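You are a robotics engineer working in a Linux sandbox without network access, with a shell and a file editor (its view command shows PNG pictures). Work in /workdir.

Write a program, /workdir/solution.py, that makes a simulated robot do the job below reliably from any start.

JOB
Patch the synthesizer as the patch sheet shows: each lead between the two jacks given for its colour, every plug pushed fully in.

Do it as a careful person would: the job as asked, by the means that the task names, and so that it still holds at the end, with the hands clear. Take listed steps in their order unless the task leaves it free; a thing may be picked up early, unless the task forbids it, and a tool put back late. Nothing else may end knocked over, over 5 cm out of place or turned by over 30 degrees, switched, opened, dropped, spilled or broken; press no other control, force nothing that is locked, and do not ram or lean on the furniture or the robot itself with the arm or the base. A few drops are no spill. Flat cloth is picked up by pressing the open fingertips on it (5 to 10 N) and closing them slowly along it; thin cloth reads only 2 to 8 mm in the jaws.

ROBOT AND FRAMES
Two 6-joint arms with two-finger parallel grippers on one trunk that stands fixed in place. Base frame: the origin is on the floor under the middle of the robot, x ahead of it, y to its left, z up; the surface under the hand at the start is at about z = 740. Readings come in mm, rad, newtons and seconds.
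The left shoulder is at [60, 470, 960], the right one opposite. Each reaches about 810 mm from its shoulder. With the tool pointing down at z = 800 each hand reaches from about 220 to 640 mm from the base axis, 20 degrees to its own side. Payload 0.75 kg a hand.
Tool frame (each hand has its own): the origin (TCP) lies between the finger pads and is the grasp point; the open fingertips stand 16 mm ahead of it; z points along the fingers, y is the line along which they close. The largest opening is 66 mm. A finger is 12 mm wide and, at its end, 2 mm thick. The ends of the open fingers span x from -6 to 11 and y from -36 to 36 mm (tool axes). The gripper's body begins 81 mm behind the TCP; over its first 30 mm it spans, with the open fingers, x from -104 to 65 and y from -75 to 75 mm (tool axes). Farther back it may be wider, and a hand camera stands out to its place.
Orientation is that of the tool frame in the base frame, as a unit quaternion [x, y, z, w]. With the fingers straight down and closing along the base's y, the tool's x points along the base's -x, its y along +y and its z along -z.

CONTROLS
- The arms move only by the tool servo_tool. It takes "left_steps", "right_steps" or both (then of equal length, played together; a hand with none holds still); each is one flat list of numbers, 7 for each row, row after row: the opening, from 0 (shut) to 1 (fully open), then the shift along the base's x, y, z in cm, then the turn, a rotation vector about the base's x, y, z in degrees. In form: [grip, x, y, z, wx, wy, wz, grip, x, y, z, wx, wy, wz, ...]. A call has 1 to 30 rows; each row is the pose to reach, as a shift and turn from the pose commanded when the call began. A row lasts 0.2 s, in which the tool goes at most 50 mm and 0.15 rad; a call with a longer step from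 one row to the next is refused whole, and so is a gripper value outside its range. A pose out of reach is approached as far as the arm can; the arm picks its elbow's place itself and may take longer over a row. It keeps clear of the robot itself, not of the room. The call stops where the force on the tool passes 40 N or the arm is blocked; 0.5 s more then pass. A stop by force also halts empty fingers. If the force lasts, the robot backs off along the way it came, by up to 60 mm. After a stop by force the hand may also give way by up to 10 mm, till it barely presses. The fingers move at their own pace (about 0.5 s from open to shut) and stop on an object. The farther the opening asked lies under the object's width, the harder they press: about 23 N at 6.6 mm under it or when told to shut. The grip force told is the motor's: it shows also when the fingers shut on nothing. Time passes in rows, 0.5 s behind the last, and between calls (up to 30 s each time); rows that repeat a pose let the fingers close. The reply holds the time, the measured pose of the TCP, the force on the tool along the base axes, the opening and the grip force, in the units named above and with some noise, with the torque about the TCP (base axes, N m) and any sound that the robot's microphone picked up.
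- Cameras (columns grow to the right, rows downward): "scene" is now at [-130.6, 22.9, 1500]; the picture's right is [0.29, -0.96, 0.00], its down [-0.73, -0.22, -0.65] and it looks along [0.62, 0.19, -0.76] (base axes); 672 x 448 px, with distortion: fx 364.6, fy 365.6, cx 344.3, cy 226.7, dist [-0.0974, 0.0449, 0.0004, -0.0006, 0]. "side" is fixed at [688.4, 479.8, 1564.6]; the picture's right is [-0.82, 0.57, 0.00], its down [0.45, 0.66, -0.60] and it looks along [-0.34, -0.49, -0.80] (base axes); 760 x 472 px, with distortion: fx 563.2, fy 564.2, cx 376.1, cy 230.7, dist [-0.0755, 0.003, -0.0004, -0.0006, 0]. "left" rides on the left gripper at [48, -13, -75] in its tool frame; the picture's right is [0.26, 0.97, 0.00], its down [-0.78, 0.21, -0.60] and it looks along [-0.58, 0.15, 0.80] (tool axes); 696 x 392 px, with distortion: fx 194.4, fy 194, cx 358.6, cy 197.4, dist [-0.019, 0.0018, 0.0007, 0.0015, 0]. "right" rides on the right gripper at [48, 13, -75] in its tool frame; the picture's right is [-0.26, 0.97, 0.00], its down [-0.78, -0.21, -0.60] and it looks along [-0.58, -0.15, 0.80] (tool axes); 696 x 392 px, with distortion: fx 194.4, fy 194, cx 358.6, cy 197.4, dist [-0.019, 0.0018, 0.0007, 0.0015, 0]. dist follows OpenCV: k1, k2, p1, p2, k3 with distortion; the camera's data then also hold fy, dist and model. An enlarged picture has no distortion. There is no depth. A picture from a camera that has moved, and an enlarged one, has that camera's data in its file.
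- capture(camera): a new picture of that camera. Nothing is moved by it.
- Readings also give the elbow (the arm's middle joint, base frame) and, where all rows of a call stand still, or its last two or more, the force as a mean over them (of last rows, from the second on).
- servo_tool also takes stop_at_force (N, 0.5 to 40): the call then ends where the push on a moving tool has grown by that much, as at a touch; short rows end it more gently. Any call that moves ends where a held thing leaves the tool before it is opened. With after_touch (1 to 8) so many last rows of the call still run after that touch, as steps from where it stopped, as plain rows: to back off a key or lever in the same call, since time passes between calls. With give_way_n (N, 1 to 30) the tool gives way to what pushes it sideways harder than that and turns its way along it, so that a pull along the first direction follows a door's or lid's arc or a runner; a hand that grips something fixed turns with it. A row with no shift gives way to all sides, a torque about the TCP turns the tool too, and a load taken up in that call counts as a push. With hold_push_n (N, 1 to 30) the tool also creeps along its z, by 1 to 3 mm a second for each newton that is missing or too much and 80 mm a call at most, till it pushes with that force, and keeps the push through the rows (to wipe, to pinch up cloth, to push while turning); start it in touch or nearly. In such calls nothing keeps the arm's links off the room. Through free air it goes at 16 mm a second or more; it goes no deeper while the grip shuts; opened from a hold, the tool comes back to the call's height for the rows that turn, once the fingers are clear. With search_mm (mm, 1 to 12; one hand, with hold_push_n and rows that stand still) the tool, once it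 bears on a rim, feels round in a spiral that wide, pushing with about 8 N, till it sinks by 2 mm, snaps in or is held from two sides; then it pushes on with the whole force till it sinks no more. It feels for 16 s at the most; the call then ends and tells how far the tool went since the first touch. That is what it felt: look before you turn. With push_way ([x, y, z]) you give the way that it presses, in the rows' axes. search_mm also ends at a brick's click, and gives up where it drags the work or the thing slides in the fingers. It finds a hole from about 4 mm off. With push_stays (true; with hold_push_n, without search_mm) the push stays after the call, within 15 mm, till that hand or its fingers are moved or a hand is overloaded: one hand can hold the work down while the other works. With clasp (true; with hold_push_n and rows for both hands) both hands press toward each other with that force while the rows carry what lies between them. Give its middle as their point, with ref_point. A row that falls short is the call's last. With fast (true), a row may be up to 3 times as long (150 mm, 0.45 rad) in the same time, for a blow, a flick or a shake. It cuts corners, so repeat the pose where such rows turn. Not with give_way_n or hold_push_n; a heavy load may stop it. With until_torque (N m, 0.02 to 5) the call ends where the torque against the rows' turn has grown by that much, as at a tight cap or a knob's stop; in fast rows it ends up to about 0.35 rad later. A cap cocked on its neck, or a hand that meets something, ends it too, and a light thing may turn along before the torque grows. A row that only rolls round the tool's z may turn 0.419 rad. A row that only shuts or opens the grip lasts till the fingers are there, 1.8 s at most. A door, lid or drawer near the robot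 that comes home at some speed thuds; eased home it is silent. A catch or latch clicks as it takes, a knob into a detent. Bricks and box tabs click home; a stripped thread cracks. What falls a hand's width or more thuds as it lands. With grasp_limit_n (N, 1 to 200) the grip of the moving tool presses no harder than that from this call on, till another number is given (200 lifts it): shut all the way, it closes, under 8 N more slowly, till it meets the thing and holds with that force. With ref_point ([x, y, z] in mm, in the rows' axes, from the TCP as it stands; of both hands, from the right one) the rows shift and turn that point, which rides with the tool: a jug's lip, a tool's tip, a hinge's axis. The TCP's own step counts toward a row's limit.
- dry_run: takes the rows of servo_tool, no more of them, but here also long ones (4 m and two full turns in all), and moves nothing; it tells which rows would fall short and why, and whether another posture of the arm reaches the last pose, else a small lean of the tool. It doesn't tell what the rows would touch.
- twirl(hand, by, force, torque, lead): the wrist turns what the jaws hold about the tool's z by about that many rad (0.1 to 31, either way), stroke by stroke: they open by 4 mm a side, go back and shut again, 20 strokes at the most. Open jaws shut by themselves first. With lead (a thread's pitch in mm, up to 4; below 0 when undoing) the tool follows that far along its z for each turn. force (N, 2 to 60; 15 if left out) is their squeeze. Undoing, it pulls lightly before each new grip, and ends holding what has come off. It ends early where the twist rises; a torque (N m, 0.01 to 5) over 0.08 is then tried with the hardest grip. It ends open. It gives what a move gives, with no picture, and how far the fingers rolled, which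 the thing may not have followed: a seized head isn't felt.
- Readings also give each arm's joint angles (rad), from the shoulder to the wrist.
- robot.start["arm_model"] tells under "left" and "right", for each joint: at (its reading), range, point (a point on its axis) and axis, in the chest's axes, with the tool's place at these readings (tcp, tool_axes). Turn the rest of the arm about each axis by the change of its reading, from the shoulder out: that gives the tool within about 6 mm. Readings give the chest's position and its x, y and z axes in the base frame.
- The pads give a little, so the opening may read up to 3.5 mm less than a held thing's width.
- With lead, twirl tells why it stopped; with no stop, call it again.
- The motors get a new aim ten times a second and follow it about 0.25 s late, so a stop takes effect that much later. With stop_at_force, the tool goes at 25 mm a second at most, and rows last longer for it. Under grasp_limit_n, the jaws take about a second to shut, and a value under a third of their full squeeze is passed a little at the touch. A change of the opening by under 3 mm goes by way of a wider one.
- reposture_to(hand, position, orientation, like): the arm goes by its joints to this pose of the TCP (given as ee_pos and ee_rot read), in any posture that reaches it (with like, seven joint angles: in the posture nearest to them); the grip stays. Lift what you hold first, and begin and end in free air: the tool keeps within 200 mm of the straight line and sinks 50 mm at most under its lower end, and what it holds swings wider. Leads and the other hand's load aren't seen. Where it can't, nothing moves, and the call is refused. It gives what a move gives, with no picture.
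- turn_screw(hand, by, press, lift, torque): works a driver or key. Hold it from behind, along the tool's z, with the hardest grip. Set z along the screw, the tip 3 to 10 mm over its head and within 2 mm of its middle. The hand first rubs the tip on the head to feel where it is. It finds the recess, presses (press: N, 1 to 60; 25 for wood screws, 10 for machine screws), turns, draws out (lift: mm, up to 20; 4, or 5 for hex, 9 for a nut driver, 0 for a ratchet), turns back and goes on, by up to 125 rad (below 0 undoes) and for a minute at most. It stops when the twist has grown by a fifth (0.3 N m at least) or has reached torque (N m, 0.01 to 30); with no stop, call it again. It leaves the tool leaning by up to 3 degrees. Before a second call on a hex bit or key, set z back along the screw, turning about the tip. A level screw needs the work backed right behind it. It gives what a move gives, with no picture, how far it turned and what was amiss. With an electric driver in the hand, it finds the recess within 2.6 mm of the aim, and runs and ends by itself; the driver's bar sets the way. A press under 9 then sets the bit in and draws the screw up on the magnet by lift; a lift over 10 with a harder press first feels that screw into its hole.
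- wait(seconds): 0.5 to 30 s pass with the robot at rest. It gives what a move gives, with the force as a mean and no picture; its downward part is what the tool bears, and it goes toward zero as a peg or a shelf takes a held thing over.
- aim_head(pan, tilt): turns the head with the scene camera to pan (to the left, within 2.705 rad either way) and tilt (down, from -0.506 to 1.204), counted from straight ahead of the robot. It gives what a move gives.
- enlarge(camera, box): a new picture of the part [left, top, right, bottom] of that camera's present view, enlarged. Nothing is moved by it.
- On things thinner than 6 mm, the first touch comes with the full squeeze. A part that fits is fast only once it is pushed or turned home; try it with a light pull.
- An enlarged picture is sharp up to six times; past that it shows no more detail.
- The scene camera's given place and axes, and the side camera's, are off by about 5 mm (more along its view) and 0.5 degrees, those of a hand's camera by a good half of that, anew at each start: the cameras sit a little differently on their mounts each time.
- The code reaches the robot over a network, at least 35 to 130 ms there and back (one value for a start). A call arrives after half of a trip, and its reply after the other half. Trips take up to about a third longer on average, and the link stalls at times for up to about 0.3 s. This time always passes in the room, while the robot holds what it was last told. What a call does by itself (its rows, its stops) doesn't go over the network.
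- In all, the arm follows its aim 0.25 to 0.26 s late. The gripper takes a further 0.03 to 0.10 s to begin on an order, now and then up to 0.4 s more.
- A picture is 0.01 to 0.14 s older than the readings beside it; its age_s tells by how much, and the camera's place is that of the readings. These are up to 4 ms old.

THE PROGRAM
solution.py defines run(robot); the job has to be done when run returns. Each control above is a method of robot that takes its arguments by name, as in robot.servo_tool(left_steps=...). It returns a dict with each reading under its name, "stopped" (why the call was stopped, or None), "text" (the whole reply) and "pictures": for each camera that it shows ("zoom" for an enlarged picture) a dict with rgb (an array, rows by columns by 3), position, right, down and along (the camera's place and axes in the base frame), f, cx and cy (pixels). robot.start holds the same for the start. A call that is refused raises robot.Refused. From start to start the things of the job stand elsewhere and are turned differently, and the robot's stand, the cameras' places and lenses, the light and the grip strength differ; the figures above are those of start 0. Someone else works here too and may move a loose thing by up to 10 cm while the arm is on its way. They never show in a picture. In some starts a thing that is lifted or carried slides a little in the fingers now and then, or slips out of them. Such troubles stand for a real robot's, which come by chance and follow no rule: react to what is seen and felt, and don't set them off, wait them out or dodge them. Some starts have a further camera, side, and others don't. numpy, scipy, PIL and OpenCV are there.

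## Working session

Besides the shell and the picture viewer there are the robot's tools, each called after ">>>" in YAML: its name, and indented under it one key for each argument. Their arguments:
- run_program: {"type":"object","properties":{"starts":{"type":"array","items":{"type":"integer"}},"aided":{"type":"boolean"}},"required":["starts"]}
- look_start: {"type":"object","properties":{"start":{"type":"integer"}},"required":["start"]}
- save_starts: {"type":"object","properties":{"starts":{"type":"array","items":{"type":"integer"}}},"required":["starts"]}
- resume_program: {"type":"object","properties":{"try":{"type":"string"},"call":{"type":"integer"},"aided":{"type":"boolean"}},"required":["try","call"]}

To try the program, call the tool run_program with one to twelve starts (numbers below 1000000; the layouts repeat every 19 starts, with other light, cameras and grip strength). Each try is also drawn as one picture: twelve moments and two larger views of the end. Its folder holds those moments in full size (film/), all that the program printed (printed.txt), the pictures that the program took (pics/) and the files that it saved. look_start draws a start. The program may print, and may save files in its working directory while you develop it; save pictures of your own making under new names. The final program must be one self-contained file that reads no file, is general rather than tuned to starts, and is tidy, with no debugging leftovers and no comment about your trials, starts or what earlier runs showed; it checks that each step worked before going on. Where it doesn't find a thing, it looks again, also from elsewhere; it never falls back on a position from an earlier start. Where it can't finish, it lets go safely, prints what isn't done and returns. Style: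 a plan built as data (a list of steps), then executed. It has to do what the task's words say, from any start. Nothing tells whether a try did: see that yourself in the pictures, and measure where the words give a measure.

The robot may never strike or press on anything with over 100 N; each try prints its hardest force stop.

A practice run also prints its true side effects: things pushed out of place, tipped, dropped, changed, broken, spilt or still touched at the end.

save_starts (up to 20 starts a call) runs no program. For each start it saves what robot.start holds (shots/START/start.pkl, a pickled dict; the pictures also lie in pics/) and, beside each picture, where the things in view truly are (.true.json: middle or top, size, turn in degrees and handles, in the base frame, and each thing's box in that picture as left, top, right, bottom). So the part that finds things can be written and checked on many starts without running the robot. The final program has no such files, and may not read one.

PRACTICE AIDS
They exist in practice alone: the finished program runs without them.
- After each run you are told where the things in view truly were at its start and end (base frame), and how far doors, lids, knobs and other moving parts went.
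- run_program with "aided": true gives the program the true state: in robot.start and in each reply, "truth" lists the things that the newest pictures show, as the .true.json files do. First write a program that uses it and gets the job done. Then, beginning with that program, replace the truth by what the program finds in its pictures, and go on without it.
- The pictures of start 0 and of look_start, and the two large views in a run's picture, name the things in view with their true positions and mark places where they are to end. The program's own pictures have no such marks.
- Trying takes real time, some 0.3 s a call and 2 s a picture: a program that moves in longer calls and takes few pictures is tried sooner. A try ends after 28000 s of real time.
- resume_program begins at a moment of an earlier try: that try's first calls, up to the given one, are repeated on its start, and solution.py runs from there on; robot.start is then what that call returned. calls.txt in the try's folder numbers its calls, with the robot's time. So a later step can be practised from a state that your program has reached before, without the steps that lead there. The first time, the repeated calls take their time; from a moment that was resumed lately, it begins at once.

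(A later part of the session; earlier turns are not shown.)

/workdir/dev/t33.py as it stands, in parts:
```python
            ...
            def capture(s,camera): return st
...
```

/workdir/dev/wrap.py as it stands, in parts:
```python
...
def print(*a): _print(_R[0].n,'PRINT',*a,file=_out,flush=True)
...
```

```bash
cd /workdir && cat src/65_pick.py && cat src/50_hand.py
```

```text
# ---------------------------------------------------------------- picking a plug up

def spot_plug(hand, colour, plug, far):
    """Where the hand's camera shows a resting plug to be, by the hand's own readings."""
    guess = plug.moved(hand.pose.inv())
    sight = Sight(hand, colour, guess.middle, 2.2 if far else 3)
    seen = sight.search(guess, 30) if far else sight.plug(guess)
    if seen is None:
        raise Setback(f"the {colour} plug is not where it was")
    hand.raw = seen #DEV
    log(' found', (sight.tempered(seen, guess, 0.4).middle - guess.middle) @ hand.pose.R.T, describe(seen.moved(hand.pose)), round(seen.misfit, 2)) if far else None #DEV
    return sight.tempered(seen, guess, 0.4 if far else 1).moved(hand.pose)


class Approach:
    """Brings the open fingers round a resting plug, looking after each move.

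    tilts holds the sets of tilts to choose another grasp from, the preferred set first.
    """

    def __init__(self, hand, bench, colour, plug, grasp, tilts):
        self.hand, self.bench, self.colour, self.grasp, self.tilts = hand, bench, colour, grasp, tilts
        self.planned = self.found = plug
        self.floor = -np.inf

    def levelled(self, middle):
        """A plug like the found one, round a middle; one that lies nearly flat is taken to lie flat."""
        way = unit(self.found.way * [1, 1, self.found.way[2] < -0.2])
        return Plug(middle + way * BODY / 2, way)

    def pose(self, back):
        return grasp_pose(self.grasp.held, self.grasp.side, self.levelled(self.found.middle), back)

    def look(self, far=False):
        found = spot_plug(self.hand, self.colour, self.found, far)
        ray = found.middle - self.hand.pose(self.hand.mount.t)
        self.found = found.moved(Pose(t=ray / ray[2] * max(self.floor - found.middle[2], 0)))

    def grasp_stands(self):
        """Chooses the grasp anew if the plug lies otherwise than planned. Returns whether the hand is turned for it."""
        hand, planned = self.hand, self.planned
        shift = (self.found.middle - planned.middle) * [1, 1, 0]
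        astray = np.linalg.norm(shift) > 16 or min(hand.chain.ease(self.pose(back)) for back in (0, 20)) < 0.4
        way = self.levelled(planned.middle).way
        if astray or angle_between(way, planned.way) > 10:
            rise = resting_height(way) - resting_height(planned.way)
            self.planned = self.levelled(planned.middle + astray * shift + rise * UP)
            grasps = (best_grasp(hand, self.bench, self.planned, tilts, near=hand.pose) for tilts in self.tilts)
            self.grasp = next(filter(None, grasps), None)
            if self.grasp is None:
                raise Setback(f"the {hand.name} hand has no room at the {self.colour} plug")
            log(' regrasp', astray, describe(self.planned), round(tilt_of(self.grasp.held)), self.grasp.side, round(self.grasp.cost, 1), round(hand.pose.turn_to(self.pose(0)))) #DEV
        return hand.pose.turn_to(self.pose(0)) < 22

    def step(self, backs, limits):
        """Moves on toward the plug and looks. Returns the miss as a share of its limits: aside, deep and along."""
        hand, held = self.hand, self.grasp.held
        hand.move(*map(self.pose, backs), pace=4 + backs[-1] / 4)
        if backs[-1] == 0 and hand.touches():
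            self.floor = min(hand.pose(held.middle)[2] + 0.5, self.found.middle[2] + 6)
        self.look()
        target = self.pose(backs[-1])
        miss = (hand.pose.inv()(target(held.middle)) - held.middle) @ axes(held.way, ACROSS)
        log(' back', backs[-1], 'miss', miss, 'tilt', round(tilt_of(hand.raw), 1), round(np.degrees(hand.raw.way[1]), 1), 'fit', round(hand.raw.misfit, 2), 'F', hand.force, 'z', round(self.found.middle[2], 1)) #DEV
        return max(*np.abs(miss) / limits, hand.pose.turn_to(target) / 9)

    def draw_near(self):
        hand, hover = self.hand, self.pose(60)
        hand.grip = LOOK_OPENING
        hand.travel(hand.raised(hover, hover.t[2] + 90), hover)
        self.look(far=True)
        miss = np.inf
        for allowed in (1, 1, 1, 1, 2, 2, 2, 2):
            if not self.grasp_stands():
                hand.travel(hand.raised(hand.pose, self.pose(45).t[2]), self.pose(55), pace=15)
                self.look(far=True)
                miss = np.inf
            elif miss < allowed and hand.pose.turn_to(self.pose(0)) < 9 * allowed:
                return
            else:
                hand.grip = PICK_OPENING
                miss = self.step([20], [3, 6, 5])
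        raise Setback(f"the fingers do not come to rest over the {self.colour} plug")

    def run(self):
        """Returns the plug between the fingers, in the tool's axes."""
        hand, backs = self.hand, [13, 0]
        self.draw_near()
        for allowed in (1, 1, 1.4, 2, 2):
            if self.step(backs, [3, 2.8, 2]) < allowed:
                hand.ease_off()
                return self.found.moved(hand.pose.inv())
            backs = [7, 0] if hand.touches() else [0]
        raise Setback(f"the fingers do not come to rest round the {self.colour} plug")


def pick(hand, bench, colour, plug, grasp, tilts):
    """Grasps a plug under the hand camera's eye and lifts it. Returns it in the tool's axes."""
    seen = Approach(hand, bench, colour, plug, grasp, tilts).run()
    hand.set_grip(0)
    log(' closed', hand.opening, hand.force) #DEV
    if not hand.holds_plug():
        raise Setback(f"the fingers did not close on the {colour} plug alone")
    return lift_plug(hand, colour, Plug(seen.shoulder * [1, 0, 1], seen.way * [1, 0, 1]))


def swivel(hand, colour, held, poses):
    """Presses the held plug on the table through some poses, the fingers loose. Returns it as it is held then."""
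    hand.travel(hand.raised(hand.pose, PANEL_Z + 70), hand.raised(poses[0], TABLE_Z + 90), pace=20)
    hand.move(poses[0].shifted(3 * UP), pace=10)
    log('  swivel0', hand.pose.t - poses[0].t) #DEV
    if np.linalg.norm(hand.pose.t - poses[0].t) > 15:
        raise Setback(f"something keeps the {colour} plug off the table")
    hand.grip = hand.opening - 1.5
    for pose in poses[1:]:
        hand.press(pose, GRIP_POINT, -5 * UP)
        log('  swivel', hand.pose.t - pose.t, round(hand.pose.turn_to(pose), 1), hand.opening, hand.reading('grip_force'), hand.force) #DEV
    hand.set_grip(0)
    return lift_plug(hand, colour, swivelled(held))


def rake(hand, colour, plug, raking):
    """Draws a plug that can't be grasped into the open."""
    hand.grip = RELEASE_OPENING
    hand.travel(hand.raised(raking.over, raking.over.t[2] + 90), raking.over)
    shift = (spot_plug(hand, colour, plug, far=True).middle - plug.middle) * [1, 1, 0]
    hand.set_grip(0)
    hand.move(raking.start.toward(raking.over, 0.3).shifted(shift))
    for pose in (raking.start, raking.end):
        hand.press(pose.shifted(shift), FINGERTIPS, -3 * UP)
        log('  rake', hand.pose.t - pose.t - shift, hand.force) #DEV
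    hand.move(hand.pose.shifted(20 * UP))


def draw_out(hand, bench, colour, plug):
    """Draws a held lead nearly level from under the synthesizer, unless that would drag it over other things."""
    outward, length = bench.outward(plug.middle), 265
    foot = plug.middle - outward
    x = np.clip(length * unit(outward)[0], bench.edge + 50 - foot[0], 0)
    y = np.copysign(np.sqrt(max(length ** 2 - x ** 2, 0)), foot[1] - bench.panel.t[1])
    pose = Pose(hand.pose.R, foot + [x, y, 70])
    litter = bench.litter((plug.middle + pose.t) / 2, 100, but=colour)
    log(' DRAW OUT', pose.t, litter, awkwardness(hand, bench, [pose], 0)) #DEV
    if litter < 0.005 and awkwardness(hand, bench, [pose], 0) < np.inf:
        hand.travel(pose, pace=12)


def lift_plug(hand, colour, held):
    hand.lift(20)
    hand.move(hand.raised(hand.pose, hand.pose.t[2] + 30), pace=10)
    return check_held(hand, colour, held)


def check_held(hand, colour, held, sight=None):
    """The held plug, as known so far and as the hand's camera shows it now.

    One that has swung out of sight is taken to be held the other way round.
    """
    if not hand.holds_plug():
        raise Setback(f"the {colour} plug slipped out of the fingers")
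    sight = sight or Sight(hand, colour, held.middle, 3)
    seen, unmoved = sight.plug(held), sight.fit(held, [0.01, 0.3, 0.3, 0.3, 0.01])
    if unmoved.misfit == np.inf and (seen is None or seen.misfit > 0.4):
        log(' held SWUNG') #DEV
        return held_plug(180)
    if seen is None:
        log(' held unseen', round(unmoved.misfit, 2)) #DEV
        return held
    log(' held', seen.at(-GRIP_ALONG) - GRIP_POINT, 'tip', seen.tip, 'tilt', round(tilt_of(seen), 1), round(np.degrees(seen.way[1]), 1), 'fit', round(seen.misfit, 2), round(unmoved.misfit, 2), 'w', hand.opening) #DEV
    if seen.misfit < 0.6 * unmoved.misfit:
        return sight.tempered(seen, held)
    return sight.tempered(seen, held, 0.5) if seen.misfit < min(1.1 * unmoved.misfit, 0.3) else unmoved
# ---------------------------------------------------------------- the hands

def enlarged(robot, camera, size, middle, zoom):
    """A new picture round a pixel of a camera's view."""
    extent = np.round(size / zoom)
    corner = np.clip(np.round(np.ravel(middle) - extent / 2), 0, size - extent)
    reply = robot.enlarge(camera=camera, box=[int(n) for n in (*corner, *(corner + extent))])
    return View(reply["pictures"]["zoom"])


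def row_count(a, b, pace, turn):
    return int(max(np.linalg.norm(b.t - a.t) / pace, np.linalg.norm(rotvec(b.R @ a.R.T)) / turn)) + 1


def rows_through(targets, pace, turn=0.12):
    """Poses along straight lines through the targets, without the first, at most pace mm and turn rad apart."""
    poses = []
    for a, b in zip(targets, targets[1:]):
        count = row_count(a, b, pace, turn)
        poses += [a.toward(b, (i + 1) / count) for i in range(count)]
    return poses


class Hand:
    """One arm with its gripper and camera.

    The robot is spoken to by the chain of its motors; all else goes by a calibrated one.
    A joint sticks until its aim leads it by its friction band, so the hand keeps
    track of where in that band each aim lies, and takes up the slack as it sets off.
    """

    def __init__(self, robot, name):
        self.robot, self.name = robot, name
        self.motors, self.chain = Chain(robot.start, name), Chain(robot.start, name)
        self.take(robot.start)
        self.aim, self.slack, self.offset = self.joints, np.zeros(6), np.zeros(6)
        self.aim_known = False
        self.heard = ""
        self.lens = View(robot.start["pictures"][name])
        self.mount = fit_mount(self.lens, self.pose.inv() @ self.lens.pose)
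        self.grip = FULL_OPENING
        self.rest = Pose(axes(-UP, [-1, 0, 0]), [300, 420 if name == "left" else -420, TABLE_Z + 260])

    def take(self, reply):
        """Takes in a reply's readings; the finer reading of the tool's place sharpens the joint angles."""
        self.reply = reply
        coarse = self.reading("joint angles")[self.chain.moving]
        read = Pose(Rotation.from_quat(self.reading("ee_rot")).as_matrix(), self.reading("ee_pos"))
        miss, J = self.motors.miss(coarse, read)
        self.joints = coarse + np.linalg.solve(J.T @ J + 100 ** 2 * np.eye(6), J.T @ miss)
        self.pose = self.chain.pose(self.joints)
        self.opening = float(self.reading("grip_width"))
        self.force = self.reading("force")

    def reading(self, what):
        return np.array(self.reply[f"{self.name}_{what}"], float)

    def send(self, aims):
        """Gives the joints these aims, one to a row."""
        command = self.motors.pose(self.aim)
        poses = rows_through([command, *map(self.motors.pose, aims)], 48, 0.145)
        for part in np.array_split(poses, -(-len(poses) // 30)):
            rows = [[self.grip / FULL_OPENING, *(pose.t - command.t) / 10, *np.degrees(rotvec(pose.R @ command.R.T))]
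                    for pose in part]
            self.take(self.robot.servo_tool(**{f"{self.name}_steps": np.ravel(rows).tolist()}))
            self.heard += str(self.reply.get("heard", ""))
            if self.reply["stopped"] or "out of reach" in self.reply["text"]:
                self.aim, self.aim_known = self.joints, False
                raise Setback(self.reply["stopped"] or f"the {self.name} hand fell short")
            command = part[-1]
        self.aim = aims[-1]
        self.robot.aims.append((self.robot.n, self.name, self.aim, self.joints, self.force, self.reading('ft_torque'))) #DEV

    def follow(self, path, strain=None):
        """Goes through joint angles: in free air, or against something with this strain in the joints."""
        start, aims = self.joints, []
        for before, joints in zip([start, *path], path):
            step = joints - before
            self.slack = self.slack + 0.8 * np.minimum(np.abs(step) / 0.002, 1) ** 2 * (np.sign(step) - self.slack)
            self.offset = self.offset * np.exp(-np.abs(step).max())
            sag, band = self.chain.friction(joints)
            aims.append(joints + sag + band * self.slack + self.offset + (0 if strain is None else strain))
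        self.send(aims + aims[-1:])
        if strain is None and not self.touches():
            lead = self.aim - self.joints - sag
            slid = (self.joints - start) * np.sign(step) > 0.1 * band + 0.0005
            self.slack = np.where(slid, np.sign(step), np.clip((lead - self.offset) / band, -1, 1))
            self.offset = np.clip(self.offset + 0.6 * (lead - band * self.slack - self.offset), -0.012, 0.012)

    def joints_at(self, pose, near=None):
        joints = self.chain.solve(pose, near)
        if joints is None or self.chain.room(joints) < 0:
            raise Setback(f"the {self.name} hand can't reach")
        return joints

    def move(self, *targets, pace=4.0, strain=None):
        """Goes in straight lines."""
        path = [self.joints]
        for pose in rows_through([self.pose, *targets], pace):
            path.append(self.joints_at(pose, path[-1]))
        self.follow(path[1:], strain)

    def travel(self, *targets, pace=35.0):
        """Goes by its joints, which is sure to stay within their limits."""
        path, before = [self.joints], self.pose
        for target in targets:
            joints = self.joints_at(target)
            count = max(row_count(before, target, pace, 0.12), int(np.abs(joints - path[-1]).max() / 0.2))
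            path += list(np.linspace(path[-1], joints, count + 1)[1:])
            before = target
        self.follow(path[1:])

    def press(self, target, point, force):
        """Goes to a pose, pushing with a force at a point of the tool."""
        self.move(target, strain=self.chain.strain(self.joints, point, force))

    def lift(self, height):
        """Goes straight up by a little, which makes a light pull; lets go if what it holds is fast."""
        start = self.pose
        self.move(start.shifted(height * UP), pace=7)
        log('  lift', round(self.pose.t[2] - start.t[2] - height, 1), self.force) #DEV
        if self.pose.t[2] < start.t[2] + height - 11:
            self.offset = np.zeros(6)
            self.move(start, strain=0)
            self.set_grip(RELEASE_OPENING)
            raise Setback(f"the plug in the {self.name} hand does not come up")

    def ease_off(self):
        """Takes the push off fingertips that bear hard on something."""
        if self.force[2] > 1.5 * TOUCH_FORCE:
            self.move(self.pose.shifted(0.5 * UP), strain=0)

    def draw_back(self, rise):
        """Backs off by steps. An end of the crossbar that a cable holds back is turned forward and down, to shed it."""
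        back = -self.pose.R[:, 2]
        path = [self.pose.shifted(by * back) for by in (6, 14, 24)] if self.aim_known else [self.pose]
        target, steps, turns = path[-1], 6, 3
        while steps:
            target = target.shifted(15 * back * [1, 1, 0] + rise / 6 * UP)
            self.travel(*map(self.raised, [*path, target]), pace=20)
            path, steps = [], steps - 1
            twist = self.reading("ft_torque") @ self.pose.R[:, 0]
            log('HOOKED', round(twist, 2), self.pose.t - target.t, self.force) if abs(twist) > 0.22 else None #DEV
            if abs(twist) > HOOKED_TORQUE and turns:
                target = self.pose.nudged(np.sign(twist) * np.array([0, 0, 0, 20, 0, -25]))
                path, steps, turns = [target], max(steps + 1, 4), turns - 1

    def set_grip(self, grip):
        self.grip = grip
        self.send([self.aim] * 3)

    def touches(self):
        return self.force[2] > TOUCH_FORCE

    def holds_plug(self):
        return abs(self.opening - HELD_OPENING) < HELD_SLACK

    def raised(self, pose, z=0.0):
        """The pose at least at a height, drawn in and turned toward the resting pose as far as the arm needs."""
        pose = pose.shifted(max(z - pose.t[2], 0) * UP)
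        inward = unit((self.chain.points[1] - self.chain.wrist(pose)) * [1, 1, 0])
        for drawn, turned in sorted(product(range(13), repeat=2), key=sum):
            easier = pose.toward(Pose(self.rest.R, pose.t), turned / 12).shifted(20 * drawn * inward)
            if self.chain.ease(easier) > 0.5:
                break
        return easier

    def at_rest(self):
        return np.linalg.norm(self.pose.t - self.rest.t) < 30

    def park(self):
        """Goes up and aside, out of the scene camera's view."""
        if not self.at_rest():
            self.travel(self.raised(self.pose, TABLE_Z + 190), self.rest, pace=45)
        if not self.aim_known:
            like = np.zeros(7)
            like[self.chain.moving] = self.aim = self.joints_at(self.rest)
            pose = self.motors.pose(self.aim)
            self.take(self.robot.reposture_to(hand=self.name, position=pose.t.tolist(), like=like.tolist(),
                                              orientation=Rotation.from_matrix(pose.R).as_quat().tolist()))
            self.offset, self.aim_known = np.zeros(6), True

    def look(self, point, zoom):
        """An enlarged picture round a point given in the tool's axes."""
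        return enlarged(self.robot, self.name, self.lens.size, self.lens.pixels(self.mount.inv()(point)), zoom)

    def over_panel(self, view, picture, tool, rough):
        """The tool's pose in the panel's axes, from a close or a rough guess of it; None if the panel doesn't show."""
        hidden = finger_mask(view, self.mount, self.opening, 0.4) | Colours(view.rgb).leads(margin=2)
        spread, reaches = np.array([8, 8, 8, 4, 4, 4.0]), (64, 20, 6, 3) if rough else (20, 6, 3)
        around, neighbours = product((0, -20, 20), (0, -25, 25), [0]), product((0, -56, 56), [0], [0])
        for shifts in (around, neighbours) if rough else ([0],):
            tool, agree = max((track_panel(view, tool.shifted(shift), self.mount, picture, spread, reaches, hidden)
                               for shift in shifts), key=lambda found: found[1])
        log(' agree', agree) #DEV
        return tool if agree >= 12 else None


class Sight:
    """What a hand's camera shows of a lead; plugs are given in the tool's axes."""

    def __init__(self, hand, colour, point, zoom):
        self.mount, self.view = hand.mount, hand.look(point, zoom)
        self.colours = Colours(self.view.rgb)
        self.cover = self.colours.cover(colour)
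        self.fingers = finger_mask(self.view, hand.mount, hand.opening, 0.4)
        self.hidden = self.fingers | self.colours.leads(but=colour)

    def fit(self, guess, spread):
        guess = guess.moved(self.mount.inv())
        return fit_plug(self.view, self.cover, guess, guess.middle, spread, self.hidden).moved(self.mount)

    def search(self, guess, doubt):
        """The plug that shows within doubt (mm) of a guess, or None."""
        expected = guess.moved(self.mount.inv())
        plugs = []
        for pixel, way in plug_shapes(self.cover, self.view.focal[0] / expected.middle[2], 3):
            for sense in (1, -1):
                ray, ways = slanted_ways(self.view, pixel, sense * way, (-30, 0, 30))
                middle = ray * np.linalg.norm(expected.middle)
                if np.linalg.norm(middle - expected.middle) < doubt + 10:
                    plugs += [self.fit(Plug(middle + w * BODY / 2, w).moved(self.mount), [doubt / 2, 8, 8, 15, 12])
                              for w in ways if w @ expected.way > 0.3]

        def unlikeness(plug):
            aside = np.linalg.norm(np.cross(plug.middle - guess.middle, unit(plug.middle - self.mount.t)))
            return plug.misfit + angle_between(plug.way, guess.way) / 300 + aside / (3 * doubt)

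        log('   search', [(round(p.misfit, 2), int(angle_between(p.way, guess.way)), int(np.linalg.norm(p.middle - guess.middle))) for p in plugs]) #DEV
        return min((plug for plug in plugs if plug.misfit < 0.7), key=unlikeness, default=None)

    def plug(self, guess):
        """The plug that is expected close to a guess, or None."""
        plug = self.fit(guess, [4, 4, 4, 6, 6])
        if plug.misfit < 0.35:
            return plug
        plugs = [found for found in (plug, self.search(guess, 20)) if found and found.misfit < 0.7]
        return min(plugs, key=lambda found: found.misfit, default=None)

    def tempered(self, seen, guess, trust=1.0):
        """A seen plug whose distance and slant, which show poorly, are drawn toward those of a guess."""
        ray = unit(seen.middle - self.mount.t)
        doubt = 1 - trust * np.interp(seen.misfit, [0.13, 0.4], [0.9, 0.25])
        slant = (seen.way + doubt * (guess.way - seen.way)) @ ray
        way = unit(seen.way - ray * (seen.way @ ray)) * np.sqrt(1 - slant ** 2) + slant * ray
        middle = seen.middle + doubt * ray * ((guess.middle - seen.middle) @ ray)
        return Plug(middle + way * BODY / 2, way, seen.misfit)
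```

```bash
cd /workdir && cat dev/peek2.py; echo ------; cat dev/peek.py; echo -----; cat src/80_job.py; cmp solution.py src_061/solution_final.txt && echo same
```

```text
import numpy as np
def run(robot):
    r=robot.wait(seconds=0.5)
    print(r['right_ee_pos'],r['right_force'],r['right_grip_width'],r['left_ee_pos'])
    for cam in ('right',):
        r=robot.enlarge(camera=cam,box=[230,80,460,210])
        for t in r.get('truth') or []:
            if t['name']=='blue plug': print(cam,t)
------
import numpy as np, cv2
P=np.array([550,-60,808.])
def run(robot):
    r=robot.wait(seconds=0.5)
    for h in('left','right'): print(h,r[h+'_ee_pos'],r[h+'_force'],r[h+'_grip_width'])
    for cam in ('scene','side','left','right'):
        try: p=robot.capture(camera=cam)['pictures'][cam]
        except robot.Refused: continue
        d=P-p['position']; q=np.array([d@p['right'],d@p['down'],d@p['along']])
        if q[2]<20 or (cam in('left','right') and np.linalg.norm(d)>200): continue
        u=np.array([p['cx'],p['cy']])+p['f']*q[:2]/q[2]; H,W=p['rgb'].shape[:2]
        s=p['f']*45/q[2]; e=np.array([s*W/H,s])
        r=robot.enlarge(camera=cam,box=[int(x) for x in (*(u-e),*(u+e))])
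        for t in r.get('truth') or []:
            if t['name']=='purple plug': print(cam,round(r['pictures']['zoom']['f']/q[2],2),'px/mm',t)
-----
# ---------------------------------------------------------------- the job

Choice = namedtuple("Choice", "cost hand plug grasp jack")
Step = namedtuple("Step", "colour jacks ends")
TRIES = 20

# The ways to set a lead's free end down, one after the other: how far toward its own jack, where along
# the panel's y, and by how many degrees the hand rolls, so that the cable hangs to that side.
LANDINGS = [(35, -185, 0), (130, -160, 40), (-130, -160, -40), (80, -185, 40)]

# How hard the free end may be to take up after each of these landings, and what is assumed where it doesn't show.
BEARABLE_COSTS, UNSEEN_COST = (7, 8, 9, 10, 14, 14, 14, 20, 30, 30, 30, 30), 12


class Patcher:
    def __init__(self, robot):
        self.robot = robot
        self.troubles = (Setback, robot.Refused, np.linalg.LinAlgError, cv2.error)
        self.hands = [Hand(robot, name) for name in ("left", "right")]
        self.bench = Bench(robot)
        self.tried, self.landings = [], cycle(LANDINGS)

    def let_go(self, hand):
        """Opens the fingers a little, draws them off whatever they are at and parks the hand."""
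        for rise in (20, -5, 60):
            try:
                if hand.grip < RELEASE_OPENING:
                    hand.set_grip(RELEASE_OPENING)
                if hand.pose.t[2] < PANEL_Z + ARCH_HEIGHT:
                    hand.draw_back(rise)
                hand.park()
                return
            except self.troubles as trouble:
                print(f"Drawing back: {trouble}")
                log('SETBACK let_go', trouble) #DEV
                snapshot(self) #DEV

    def attempt(self, action, subject):
        """Does one thing; whatever comes of it, the hands are clear afterwards."""
        try:
            action(subject)
        except self.troubles as trouble:
            print(f"Setback: {trouble}")
            log('SETBACK', trouble, truth(getattr(subject, 'colour', ''))) #DEV
            snapshot(self) #DEV
        for hand in self.hands:
            self.let_go(hand)

    def calibrate(self, hand):
        """Shows the panel to the hand's camera, to tie the hand's readings to the scene camera's."""
        bench, held = self.bench, held_plug()
        for module in ("LFO", "OSC", "CLOCK") if hand.name == "left" else ("FILTER", "ENV", "AMP"):
            jack = f"{module} OUT"
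            stance = best_stance(hand, bench, held, None, jack)
            if stance:
                pose = bench.panel @ jack_axes(jack, stance.facing) @ upright(held, HOVER + [20, 0, 5])
                hand.travel(hand.raised(pose, PANEL_Z + 130), hand.raised(pose))
                tool = hand.over_panel(hand.look(held.at(0), 2), bench.picture, bench.panel.inv() @ hand.pose, True)
                if tool:
                    hand.chain.calibrate(hand.joints, bench.panel @ tool)
                    hand.take(hand.reply)
                    log('drift', hand.name, hand.chain.shift, np.degrees(hand.chain.error[3:])) #DEV
                    return

    def review(self, plan):
        """Notes which of the plan's jacks hold their plug, where it is not home, and which leads are trapped."""
        bench = self.bench
        view = bench.view_panel() or bench.find_panel()
        colours, wanted = Colours(view.rgb), {jack: step.colour for step in plan for jack in step.jacks}
        heights = {jack: bench.seat_height(view, colours, jack, colour) for jack, colour in wanted.items()}
        before = set(bench.seated) #DEV
        bench.seated = {jack: wanted[jack] for jack in wanted if heights[jack] is not None}
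        bench.proud = {jack: heights[jack] for jack in bench.seated if heights[jack] > 1.9}
        bench.trapped = [colour for colour in HUES
                         if colour not in bench.seated.values() and bench.runs_under(view, colours, colour)]
        log('GONE', before ^ set(bench.seated), bench.proud) if bench.proud or before != set(bench.seated) else None #DEV

    def far_eyes(self):
        yield self.bench.head
        if "side" in self.robot.start["pictures"]:
            yield Eye(self.robot, "side").tied_to(self.bench.panel)

    def viewpoints(self):
        """The cameras to look for a plug with, one after the other."""
        yield from self.far_eyes()
        for hand, x in product(self.hands, (self.bench.panel.t[0], 260)):
            lookout = Pose(rotation([0, -0.5, 0]) @ hand.rest.R, [x, 0.35 * hand.rest.t[1], hand.rest.t[2]])
            hand.travel(hand.raised(lookout))
            yield Eye(self.robot, hand.name, hand.pose @ hand.mount)
            hand.park()

    def stances(self, hand, step, held=held_plug()):
        """How the hand would face each open jack of a step, if it can."""
        stances = {jack: best_stance(hand, self.bench, held, step.colour, jack)
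                   for jack in step.jacks if jack not in self.bench.seated}
        log(' stances', hand.name, {j: (round(s.cost, 1), round(np.degrees(s.facing) - 90)) for j, s in stances.items() if s}) #DEV
        return {jack: stance for jack, stance in stances.items() if stance}

    def best_choice(self, step, plugs):
        """The best way to go on with these plugs, or None; without a jack if the plug must first be laid elsewhere.

        A lead's first plug goes to the harder jack, since its second one has to be taken as it lies.
        """
        stances = {hand: self.stances(hand, step) for hand in self.hands}
        if not any(stances.values()):
            raise Setback(f"no hand can get at the jacks of the {step.colour} lead")
        hardship = {jack: np.mean([min(own[jack].cost, 8) if jack in own else 8 for own in stances.values()])
                    for jack in step.jacks}
        choices = []
        for hand, (plug, crowding) in product(self.hands, plugs):
            doubt = 30 * crowding + 20 * max(plug.misfit - 0.45, 0)
            doubt += 2 * self.tries_at(plug, self.hands) + 5 * self.tries_at(plug, [hand])
            grasp = best_grasp(hand, self.bench, plug, self.tilts(step))
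            for jack, stance in self.stances(hand, step, grasp.held).items() if grasp else ():
                cost = stance.cost + 0.5 * (max(hardship.values()) - hardship[jack])
                choices.append(Choice(doubt + grasp.cost + cost, hand, plug, grasp, jack))
            if grasp := best_grasp(hand, self.bench, plug, MOVING_TILTS):
                choices.append(Choice(doubt + grasp.cost + 17, hand, plug, grasp, None))
            elif raking := plug.misfit < 0.5 and best_raking(hand, self.bench, plug):
                choices.append(Choice(doubt + raking.cost + 40, hand, plug, raking, None))
        return min(choices, key=lambda choice: choice.cost, default=None)

    def tilts(self, step):
        """An anchored lead springs back when its plug is laid elsewhere, so that plug is rather swivelled."""
        return PLUGGING_TILTS if self.anchor(step) is None else SWIVELLING_TILTS

    def anchor(self, step):
        """Where one end of a step's lead is plugged in, or None."""
        return next((self.bench.panel(JACKS[jack]) for jack in step.jacks if jack in self.bench.seated), None)

    def tries_at(self, plug, hands):
        return sum(tried.hand in hands and np.linalg.norm(plug.middle - tried.plug.middle) < 20 for tried in self.tried)

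    def choices(self, step):
        """The best choice for a plug that stands proud of its jack, then for the loose ones from each viewpoint."""
        bench = self.bench
        for jack in set(step.jacks) & set(bench.proud):
            log('UNPLUG', jack) #DEV
            del bench.seated[jack]
            yield self.best_choice(step, [Loose(Plug(bench.panel(JACKS[jack]) + bench.proud[jack] * UP, -UP), 0)])
            bench.seated[jack] = step.colour
        doubtful = [tried.plug for tried in self.tried if tried.plug.misfit > 0.5]
        shunned = [plug for plug in doubtful if self.tries_at(plug, self.hands) > 1]
        for worst in (0.62, 0.8):
            for eye in self.viewpoints():
                if plugs := bench.loose_plugs(eye, step.colour, worst, shunned):
                    log(' eye', eye.camera, [round(float(p.crowding), 2) for p in plugs], 'truth', truth(step.colour)) #DEV
                    yield self.best_choice(step, plugs)

    def choose(self, step):
        choice = next(filter(None, self.choices(step)), None)
        if choice is None:
            self.tried.clear()
            raise Setback(f"no {step.colour} plug can be found and grasped")
        log(' choice', choice.hand.name, choice.plug.at(-11), describe(choice.plug), *(['RAKE'] if isinstance(choice.grasp, Raking) else ['tilt', round(tilt_of(choice.grasp.held)), choice.grasp.side]), round(choice.grasp.cost, 1), choice.jack) #DEV
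        self.tried.append(choice)
        for hand in self.hands:
            hand.park()
        return choice

    def hoisting(self, hand):
        """The way up, to peel a lead off whatever holds it, and on to where it hangs before the synthesizer."""
        x, y, z = self.bench.panel.inv()(hand.pose.t)
        place = self.bench.panel([x, min(y, -140), z])
        place[0] = max(place[0], self.bench.edge + 80)
        return [hand.raised(hand.pose, TABLE_Z + 220), hand.raised(Pose(hand.pose.R, place), TABLE_Z + 310)]

    def lay_down(self, hand, held, step):
        """Lays a held plug where it can be grasped better; a free lead is laid out behind it."""
        anchor = self.anchor(step)
        takers = [taker for taker in self.hands if self.stances(taker, step)] or self.hands
        for held in (held_plug(tilt_of(held)), held_plug()):
            if pose := best_laying(hand, self.bench, held, anchor, takers):
                break
        else:
            raise Setback(f"there is no place to lay the {step.colour} plug")
        log(' lay down', pose(held.middle), describe(held.moved(pose))) #DEV
        path = [hand.raised(hand.pose, PANEL_Z + 70)]
        if anchor is None:
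            path = [*self.hoisting(hand), *[hand.raised(laying_start(pose, held))] * 3]
        hand.travel(*path, hand.raised(pose, TABLE_Z + 90), pace=20)
        hand.move(pose, pace=10)
        hand.ease_off()

    def set_straight(self, hand, held, step):
        """Swivels the held plug of an anchored lead if it needs that. Returns it as it is held then."""
        anchor = self.anchor(step)
        if anchor is not None and abs(tilt_of(held)) < 80 and not fit_for_plugging(held, 14):
            if poses := best_swivelling(hand, self.bench, held, anchor):
                log(' SWIVEL', round(tilt_of(held))) #DEV
                return swivel(hand, step.colour, held, poses)
        return held

    def free_end_cost(self, insertion, step):
        """How hard it would be to take the lead's other plug to its jack, as it lies now.

        It must not lie on the panel, where the fingers would take up other leads with it.
        """
        bench = self.bench
        bench.seated[insertion.jack] = step.colour
        try:
            for eye in self.far_eyes():
                if plugs := bench.loose_plugs(eye, step.colour, 0.55, [insertion.held.moved(insertion.hand.pose)]):
                    choice = self.best_choice(step, plugs)
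                    log(' LANDED', eye.camera, plugs[0].plug.at(-11), describe(plugs[0].plug), round(float(plugs[0].crowding), 2), choice and (choice.jack, round(choice.grasp.cost, 1), round(choice.cost, 1)), truth(step.colour)) #DEV
                    if choice is None or choice.plug.middle[2] > PANEL_Z:
                        return np.inf
                    return choice.grasp.cost if choice.jack else choice.cost
            log(' LANDED unseen', truth(step.colour)) #DEV
            return UNSEEN_COST
        finally:
            del bench.seated[insertion.jack]

    def carry(self, insertion, step):
        """Brings the plug over its jack. On the way, a lead's free end is set down in front of the synthesizer."""
        hand, x = insertion.hand, JACKS[insertion.jack][0]
        hover, near = insertion.pose(HOVER), hand.raised(insertion.pose(HOVER + [-35, 0, 15]))
        if self.anchor(step) is not None:
            hand.travel(hand.raised(hand.pose.toward(near, 0.3), near.t[2]), near, hover, pace=20)
            return
        toward, way_up = np.sign(np.mean([JACKS[jack][0] for jack in step.jacks]) - x), self.hoisting(hand)
        for (aside, y, roll), bearable in zip(self.landings, BEARABLE_COSTS):
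            R = rotation(np.radians(toward * roll) * insertion.frame.R[:, 0]) @ hover.R
            over = hand.raised(Pose(R, self.bench.panel([x + toward * aside, y, 0])), TABLE_Z + 300)
            way_down = [hand.raised(over.shifted(-70 * UP)), near]
            hand.travel(*way_up, over, over, over, *way_down, hover, pace=20)
            if not hand.holds_plug() or self.free_end_cost(insertion, step) < bearable:
                return
            insertion.check_grip()
            way_up = [*way_down[::-1], over]

    def plug_in(self, step):
        """Plugs one more end of a lead in, or moves it to where that can be done."""
        bench = self.bench
        _, hand, plug, grasp, jack = self.choose(step)
        if isinstance(grasp, Raking):
            rake(hand, step.colour, plug, grasp)
            return
        held = pick(hand, bench, step.colour, plug, grasp, [self.tilts(step)] * bool(jack) + [MOVING_TILTS])
        if step.colour in bench.trapped:
            draw_out(hand, bench, step.colour, plug)
        held = self.set_straight(hand, held, step) if jack else held
        stance = jack and fit_for_plugging(held) and best_stance(hand, bench, held, step.colour, jack)
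        if stance:
            insertion = Insertion(hand, bench, step.colour, jack, held, stance.facing)
            try:
                self.carry(insertion, step)
                insertion.run()
                bench.seated[jack] = step.colour
                self.tried, self.landings = [], cycle(LANDINGS)
                return
            except self.troubles as trouble:
                print(f"At {jack}: {trouble}")
                log('SETBACK insertion', trouble, truth(step.colour)) #DEV
                snapshot(self) #DEV
                held = insertion.held
                if insertion.tip()[2] < -3:
                    hand.lift(20)
        if hand.holds_plug():
            self.lay_down(hand, held, step)

    def done(self, step):
        return len(set(step.jacks) & set(self.bench.seated) - set(self.bench.proud)) >= step.ends

    def carry_out(self, plan):
        """Works on the first step that the panel doesn't show done, till no such step has a try left."""
        tries = dict.fromkeys(plan, TRIES)
        self.review(plan)
        while step := next((step for step in plan if tries[step] and not self.done(step)), None):
            log('STEP', step, clock()) #DEV
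            tries[step] -= 1
            self.attempt(self.plug_in, step)
            self.review(plan)


def make_plan(patch):
    """The steps in order.

    The leads go from left to right, so that no plug bars the way to a later jack. But a short one, whose cable
    stands upright, goes before the neighbour that would sag over its jacks.
    """
    def rank(colour):
        left, right = sorted(JACKS[jack][0] for jack in patch[colour])
        return left - 70 * (right - left < 70)

    return [Step(colour, patch[colour], ends) for colour in sorted(patch, key=rank) for ends in (1, 2)]


def run(robot):
    patcher = Patcher(robot)
    plan = []
    try:
        for hand in patcher.hands:
            hand.park()
        patcher.bench.find_panel()
        patcher.bench.find_edge()
        plan = make_plan(patcher.bench.read_patch())
        for hand in patcher.hands:
            patcher.attempt(patcher.calibrate, hand)
        patcher.carry_out(plan)
    except patcher.troubles as trouble:
        print(f"Giving up: {trouble}")
    patched = [step.colour for step in plan if step.ends == 2 and patcher.done(step)]
    missing = [colour for colour in HUES if colour not in patched]
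    print("Not patched: " + ", ".join(missing) if missing else "Every lead is patched.")
same
```

```bash
cd /workdir && cat src/60_grasp.py
```

```text
# ---------------------------------------------------------------- choosing grasps and stances

Grasp = namedtuple("Grasp", "cost held side")
Stance = namedtuple("Stance", "cost facing")
Raking = namedtuple("Raking", "cost over start end")

ACROSS = np.array([0.0, 1.0, 0.0])
TOWARD_CAMERA = unit([0.45, 0.0, -0.89])
HOVER = np.array([-10.0, 0.0, 24.0])
FINGERTIPS = np.array([2.7, 0.0, 16.0])
GRIP_POINT, GRIP_ALONG = np.array([1.0, 0.0, 11.8]), 15.0

# A held plug's tilt from the tool's x toward its z, in degrees. Near the usual one the hand can plug it in while its
# camera sees the jack. From farther off it can be swivelled there; held the other way round, it can only be moved.
USUAL_TILT = 35
PLUGGING_TILTS = (35, 30, 40, 45, 25)
SWIVELLING_TILTS = (*PLUGGING_TILTS, 15, 5, -5, -15, -25, 55, 65)
MOVING_TILTS = (*SWIVELLING_TILTS, 180, 195, 210)


def held_plug(tilt=USUAL_TILT, roll=0):
    """A plug in the tool's axes, as deep between the fingertips as a table allows them when they roll round it."""
    way = np.array([np.cos(np.radians(tilt)), 0, np.sin(np.radians(tilt))])
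    up = np.sign(way[0]) * np.array([way[2], 0, -way[0]])
    depth = min((corner - GRIP_POINT) @ up for corner in FINGER_EDGES[2]) + PLUG_HALF
    return Plug(GRIP_POINT + (depth - max(abs(roll) / 6, 1.5 * (tilt < 20))) * up + GRIP_ALONG * way, way)


def tilt_of(held):
    return np.degrees(np.arctan2(held.way[2], held.way[0]))


def fit_for_plugging(held, leeway=21):
    return abs(tilt_of(held) - USUAL_TILT) < leeway


def swivelled(held):
    """How a plug is about to be held once it has been swivelled."""
    return held_plug(np.clip(tilt_of(held), 23, 38))


def grasp_pose(held, side, plug, back=0.0):
    """The tool's pose with a plug where it is to be held, closing along side; or so far back from there."""
    R = axes(plug.way, side) @ axes(held.way, ACROSS).T
    return Pose(R, plug.middle + R @ (back * TOWARD_CAMERA - held.middle))


def level_side(held, plug):
    return np.sign(held.way[0]) * unit(np.cross(plug.way - [1e-3, 0, 0], UP))


def level_pose(held, plug):
    return grasp_pose(held, level_side(held, plug), plug)


def awkwardness(hand, bench, poses, opening):
    """A cost for going to the last of these poses through the others; infinite where the hand can't."""
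    ease = np.inf
    for pose in poses[::-1]:
        ease = min(ease, hand.chain.ease(pose))
        if ease < 0.7:
            return np.inf
    clearance = min(bench.clearance(hand, pose, opening) for pose in poses)
    return 3 / ease ** 2 + max(10 - clearance, 0) ** 2 / 25 if clearance > 0 else np.inf


def best_grasp(hand, bench, plug, tilts, rolls=None, near=None):
    """The easiest grasp of a plug, if need be one that is turned little from the pose near; or None."""
    flat = plug.way[2] > -0.2
    best = Grasp(np.inf, None, None)
    for tilt, roll in product(tilts, rolls or sorted(range(-18, 19, 6) if flat else range(-165, 181, 15), key=abs)):
        held = held_plug(tilt, roll * flat)
        side = rotation(np.radians(roll) * plug.way) @ level_side(held, plug)
        poses = [grasp_pose(held, side, plug, back) for back in (60, 25, 0)]
        unusual = abs(tilt - USUAL_TILT)
        cost = min((unusual / 6.5) ** 2, 6 + unusual / 30) + (side[2] / (0.12 if flat else 0.5)) ** 2
        cost += near.turn_to(poses[0]) / 20 if near else 0
        if cost < best.cost and poses[0].R[2, 2] < -0.3:
            cost += awkwardness(hand, bench, poses, PICK_OPENING)
            best = min(best, Grasp(cost, held, side), key=lambda grasp: grasp.cost)
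    return best if best.held else None


def best_raking(hand, bench, plug):
    """The easiest way to set the shut fingertips behind a plug and draw it away from the synthesizer; or None."""
    away, rakings = unit(bench.outward(plug.middle)), []
    for behind, lean, sense in product((8, 5, 2), (0, 0.3, 0.55, 0.7), (1, -1)):
        R = axes(-UP - lean * away, sense * np.cross(UP, away))
        start = Pose(R, plug.middle - behind * away - 3 * UP - R @ FINGERTIPS)
        poses = [start.shifted(40 * UP + 15 * away), start, start.shifted(50 * away)]
        rakings.append(Raking(8 - behind + awkwardness(hand, bench, poses, 0), *poses))
    best = min(rakings, key=lambda raking: raking.cost)
    return best if best.cost < np.inf else None


def upright(held, tip):
    """The tool's pose, facing along x, with its plug pointing down and the plug's tip at a place."""
    R = axes(-UP, [1, 0, 0]) @ axes(held.way, UP).T
    return Pose(R, tip - R @ held.tip)


def jack_axes(jack, facing):
    return Pose(rotation(facing * UP), JACKS[jack])


def best_stance(hand, bench, held, colour, jack):
    """The easiest way to face a jack with a held plug, as an angle in the panel's axes; or None."""
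    held, stances = held if fit_for_plugging(held) else swivelled(held), []
    for aside in range(-70, 71, 5):
        frame = bench.panel @ jack_axes(jack, np.radians(90 + aside))
        poses = [frame @ upright(held, tip) for tip in (HOVER, -PIN * UP)]
        cost = (aside / 35) ** 2 + awkwardness(hand, bench, poses, RELEASE_OPENING)
        if cost < np.inf:
            cost += bench.tangle(poses[-1], {**bench.seated, jack: colour})
        stances.append(Stance(cost, np.radians(90 + aside)))
    return min(stances) if min(stances).cost < np.inf else None


def laying_start(pose, held):
    """Where a hanging lead has to begin, so that it is laid out behind its plug on the way to a pose."""
    return pose.shifted(-150 * pose.R @ held.way + 285 * UP)


def best_place(bench, anchor, cost_of):
    """The best place for a plug to lie, by what its lead would come to lie on and by a further cost; or None.

    anchor is where the lead's other end is plugged in, if it is.
    """
    places = []
    for x, y, angle in product(range(-350, 351, 50), range(-210, -119, 30), np.radians(range(0, 360, 30))):
        plug = Plug([x, y, TABLE_Z + PLUG_HALF - PANEL_Z], heading(angle)).moved(bench.panel)
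        cost = 40 * bench.litter(plug.middle, 35) + 15 * bench.litter(plug.at(-110), 60)
        if anchor is None:
            cost += max(y + 140, y - 220 * np.sin(angle) + 140, 0) / 15
            cost += max(bench.edge + 115 - plug.at([0, -220])[:, 0].min(), 0) ** 2 / 200
        else:
            away = (plug.shoulder - anchor) * [1, 1, 0]
            cost += ((np.linalg.norm(away) - 135) / 20) ** 2 + (angle_between(away, plug.way) / 25) ** 2
        places.append((cost, plug))
    best = (np.inf, None)
    for cost, plug in sorted(places, key=lambda place: place[0]):
        if cost < best[0]:
            best = min(best, (cost + cost_of(plug), plug), key=lambda place: place[0])
    log('  place cost', round(best[0], 1), best[1] and (best[1].middle, describe(best[1]))) #DEV
    return best[1]


def best_swivelling(hand, bench, held, anchor):
    """The poses through which the hand leans back, as far as it can, with a held plug flat on the table; or None."""
    first, last = (tilt_of(held), 40) if tilt_of(held) < USUAL_TILT else (30, 30)
    helds = [held_plug(tilt) for tilt in np.linspace(first, last, int((last - first) / 14) + 2)]

    def cost_of(plug):
        poses = [level_pose(helds[end], plug).shifted(rise * UP) for end, rise in product((0, -1), (80, 3))]
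        return awkwardness(hand, bench, poses, RELEASE_OPENING)

    place = best_place(bench, anchor, cost_of)
    return place and [level_pose(each, place) for each in helds]


def best_laying(hand, bench, held, anchor, takers):
    """The pose in which to lay a held plug down so that one of the takers can grasp it for plugging, or None.

    The plug of an anchored lead is leant on its pin, and may fall flat.
    """
    def resting(plug):
        return plug if anchor is None else Plug(plug.shoulder + 6 * UP, plug.way - 0.7 * UP)

    def regrasping(plug):
        grasps = [best_grasp(taker, bench, plug, [35, 25, 5, -15], [0]) for taker in takers]
        return min([grasp.cost for grasp in grasps if grasp] + [20])

    def cost_of(plug):
        pose = level_pose(held, resting(plug))
        cost = awkwardness(hand, bench, [pose.shifted(80 * UP), pose.shifted(6 * UP)], PICK_OPENING)
        return cost + regrasping(plug) + regrasping(resting(plug)) if cost < np.inf else cost

    place = best_place(bench, anchor, cost_of)
    return place and level_pose(held, resting(place)).shifted(3 * UP)
```

```bash
cd /workdir && cat > dev/peek3.py <<'E'
import numpy as np
def run(robot):
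    s=robot.start
    print('START', s.get('stopped'), s['right_ee_pos'],s['right_ee_rot'],s['right_force'],s['right_ft_torque'],s['right_grip_width'],s['right_joint angles'], s['right_elbow'])
    for cam in ('scene','side','right'):
        try: r=robot.capture(camera=cam)
        except robot.Refused: continue
        if cam=='scene':
            for t in r.get('truth') or []:
                if t['name'] in('blue plug','yellow plug') or 'synth' in t['name']: print(cam,{k:v for k,v in t.items() if k!='box'})
    p=s['right_ee_pos']
    for cam in ('scene','side'):
        try: q=robot.capture(camera=cam)['pictures'][cam]
        except robot.Refused: continue
        d=np.array(p)-q['position']; c=np.array([d@q['right'],d@q['down'],d@q['along']])
        u=np.array([q['cx'],q['cy']])+q['f']*c[:2]/c[2]; H,W=q['rgb'].shape[:2]
        k=q['f']*200/c[2]; e=np.array([k*W/H,k])
        robot.enlarge(camera=cam,box=[int(x) for x in (*np.maximum(u-e,0),*np.minimum(u+e,[W,H]))])
E
cp dev/peek3.py solution.py
```

```text
(no output)
```

>>> resume_program:
  try: "061_start301"
  call: 170
  aided: true

```text
start 301: the program ran to its end; ended at 269 s after 7 calls; force stops 0; side effects: sy blue b is still touched; sy yellow lead is still touched; picture: runs/062_start301/film.png
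truly, at the start (base frame, mm): red patch lead middle [421.0, -16.0, 742.0]; red plug middle [398.0, 76.0, 745.0], turned 1.0 degrees; red plug middle [442.0, 76.0, 745.0], turned 1.0 degrees; blue patch lead middle [387.0, 112.0, 742.0]; blue plug middle [390.0, 191.0, 745.0], turned 8.0 degrees; blue plug middle [434.0, 197.0, 745.0], turned 8.0 degrees; yellow patch lead middle [420.0, -139.0, 742.0]; yellow plug middle [418.0, -233.0, 745.0], turned 165.0 degrees; yellow plug middle [375.0, -222.0, 745.0], turned 165.0 degrees; green patch lead middle [599.0, -273.0, 742.0]; green plug middle [507.0, -294.0, 745.0], turned 89.0 degrees; green plug middle [507.0, -250.0, 745.0], turned 89.0 degrees; purple patch lead middle [341.0, -139.0, 742.0]; purple plug middle [328.0, -232.0, 745.0], turned 159.0 degrees; purple plug middle [287.0, -216.0, 745.0], turned 159.0 degrees; brown mailer left inner wall middle [380.0, -389.0, 741.0], turned to 0.0 degrees (shut 90.0, open 0.0)
truly, at the end (base frame, mm): red patch lead middle [421.0, -16.0, 742.0]; red plug middle [398.0, 75.0, 746.0], turned 1.0 degrees; red plug middle [442.0, 76.0, 745.0], turned 1.0 degrees; blue patch lead middle [442.0, 14.0, 810.0]; blue plug middle [506.0, 76.0, 803.0], turned 80.0 degrees; blue plug middle [335.0, 34.0, 816.0], turned 31.0 degrees; yellow patch lead middle [339.0, -12.0, 777.0]; yellow plug middle [372.0, -153.0, 746.0], turned -159.0 degrees; yellow plug middle [259.0, 91.0, 753.0], turned 84.0 degrees; green patch lead middle [599.0, -273.0, 742.0]; green plug middle [507.0, -294.0, 745.0], turned 89.0 degrees; green plug middle [507.0, -250.0, 745.0], turned 89.0 degrees; purple patch lead middle [538.0, 63.0, 876.0]; purple plug middle [506.0, 132.0, 803.0],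 turned -139.0 degrees; purple plug middle [544.0, -22.0, 803.0], turned 110.0 degrees; synthesizer middle [540.0, -8.0, 767.0], turned -90.0 degrees
truly, parts that move: brown mailer left inner wall turns from 90 (shut) to 0 (open) degrees: 0 at the start, 0 to 0 on the way, 0 at the end; brown mailer left front ear turns from 90 (shut) to 0 (open) degrees: -0 at the start, -0 to -0 on the way, -0 at the end; lfo knob turns from 0 (shut) to 270 (open) degrees: 135 at the start, 135 to 135 on the way, 135 at the end; filter knob turns from 0 (shut) to 270 (open) degrees: 135 at the start, 135 to 135 on the way, 135 at the end; envelope knob turns from 0 (shut) to 270 (open) degrees: 135 at the start, 135 to 135 on the way, 135 at the end; clock knob turns from 0 (shut) to 270 (open) degrees: 135 at the start, 135 to 135 on the way, 135 at the end
START None [337.8, 30.0, 827.8] [0.51, 0.858, 0.034, -0.049] [-3.1, -3.4, 2.6] [-0.14, 0.03, 0.03] 9.6 [1.028, 0.878, 0.0, 0.962, 0.106, 1.236, 2.072] [200.9, -238.6, 1106.3]
scene {'name': 'blue plug', 'centre': [506.0, 76.0, 803.0], 'size': [11.0, 11.0, 50.0], 'yaw': 80.0, 'tilt': 0, 'foot_top_z': [778.0, 828.0]}
scene {'name': 'blue plug', 'centre': [335.0, 34.0, 816.0], 'size': [11.0, 11.0, 50.0], 'yaw': 31.0, 'tilt': 91, 'foot_top_z': [808.0, 824.0]}
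scene {'name': 'yellow plug', 'centre': [373.0, -154.0, 746.0], 'size': [11.0, 11.0, 50.0], 'yaw': -158.0, 'tilt': 90, 'foot_top_z': [739.0, 752.0]}
scene {'name': 'yellow plug', 'centre': [259.0, 91.0, 753.0], 'size': [11.0, 11.0, 50.0], 'yaw': 84.0, 'tilt': 60, 'foot_top_z': [734.0, 773.0]}
scene {'name': 'synthesizer', 'centre': [540.0, -8.0, 767.0], 'size': [364.0, 126.0, 55.0], 'yaw': -90.0, 'tilt': 0, 'foot_top_z': [740.0, 795.0]}
```

>>> resume_program:
  try: "061_start301"
  call: 171
  aided: true

```text
start 301: the program ran to its end; ended at 270 s after 7 calls; force stops 1, the hardest at 80 N; side effects: sy blue b is still touched; sy yellow lead is still touched; picture: runs/063_start301/film.png
truly, at the start (base frame, mm): red patch lead middle [421.0, -16.0, 742.0]; red plug middle [398.0, 76.0, 745.0], turned 1.0 degrees; red plug middle [442.0, 76.0, 745.0], turned 1.0 degrees; blue patch lead middle [387.0, 112.0, 742.0]; blue plug middle [390.0, 191.0, 745.0], turned 8.0 degrees; blue plug middle [434.0, 197.0, 745.0], turned 8.0 degrees; yellow patch lead middle [420.0, -139.0, 742.0]; yellow plug middle [418.0, -233.0, 745.0], turned 165.0 degrees; yellow plug middle [375.0, -222.0, 745.0], turned 165.0 degrees; green patch lead middle [599.0, -273.0, 742.0]; green plug middle [507.0, -294.0, 745.0], turned 89.0 degrees; green plug middle [507.0, -250.0, 745.0], turned 89.0 degrees; purple patch lead middle [341.0, -139.0, 742.0]; purple plug middle [328.0, -232.0, 745.0], turned 159.0 degrees; purple plug middle [287.0, -216.0, 745.0], turned 159.0 degrees; brown mailer left inner wall middle [380.0, -389.0, 741.0], turned to 0.0 degrees (shut 90.0, open 0.0)
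truly, at the end (base frame, mm): red patch lead middle [421.0, -16.0, 742.0]; red plug middle [398.0, 75.0, 746.0], turned 1.0 degrees; red plug middle [442.0, 76.0, 745.0], turned 1.0 degrees; blue patch lead middle [436.0, 16.0, 800.0]; blue plug middle [506.0, 76.0, 803.0], turned 80.0 degrees; blue plug middle [321.0, 31.0, 781.0], turned 25.0 degrees; yellow patch lead middle [339.0, -9.0, 763.0]; yellow plug middle [368.0, -153.0, 746.0], turned -163.0 degrees; yellow plug middle [259.0, 107.0, 749.0], turned 59.0 degrees; green patch lead middle [599.0, -273.0, 742.0]; green plug middle [507.0, -294.0, 745.0], turned 89.0 degrees; green plug middle [507.0, -250.0, 745.0], turned 89.0 degrees; purple patch lead middle [538.0, 63.0, 876.0]; purple plug middle [506.0, 132.0, 803.0], turned -139.0 degrees; purple plug middle [544.0, -22.0, 803.0], turned 110.0 degrees; synthesizer middle [540.0, -8.0, 767.0], turned -90.0 degrees
truly, parts that move: brown mailer left inner wall turns from 90 (shut) to 0 (open) degrees: 0 at the start, 0 to 0 on the way, 0 at the end
START stopped in row 4 (right hand): the force on the tool passed its limit at 80 N (the readings are from after the stop); the commanded pose is now the measured one [324.7, 27.6, 793.6] [0.505, 0.861, 0.013, -0.055] [-0.7, -1.7, -0.1] [0.07, -0.07, 0.01] 9.6 [1.042, 0.925, 0.0, 0.99, 0.119, 1.203, 2.061] [200.9, -230.6, 1093.3]
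scene {'name': 'blue plug', 'centre': [506.0, 76.0, 803.0], 'size': [11.0, 11.0, 50.0], 'yaw': 80.0, 'tilt': 0, 'foot_top_z': [778.0, 828.0]}
scene {'name': 'blue plug', 'centre': [321.0, 31.0, 781.0], 'size': [11.0, 11.0, 50.0], 'yaw': 25.0, 'tilt': 85, 'foot_top_z': [772.0, 791.0]}
scene {'name': 'yellow plug', 'centre': [369.0, -153.0, 746.0], 'size': [11.0, 11.0, 50.0], 'yaw': -159.0, 'tilt': 90, 'foot_top_z': [739.0, 752.0]}
scene {'name': 'yellow plug', 'centre': [258.0, 107.0, 749.0], 'size': [11.0, 11.0, 50.0], 'yaw': 59.0, 'tilt': 73, 'foot_top_z': [734.0, 763.0]}
scene {'name': 'synthesizer', 'centre': [540.0, -8.0, 767.0], 'size': [364.0, 126.0, 55.0], 'yaw': -90.0, 'tilt': 0, 'foot_top_z': [740.0, 795.0]}
```

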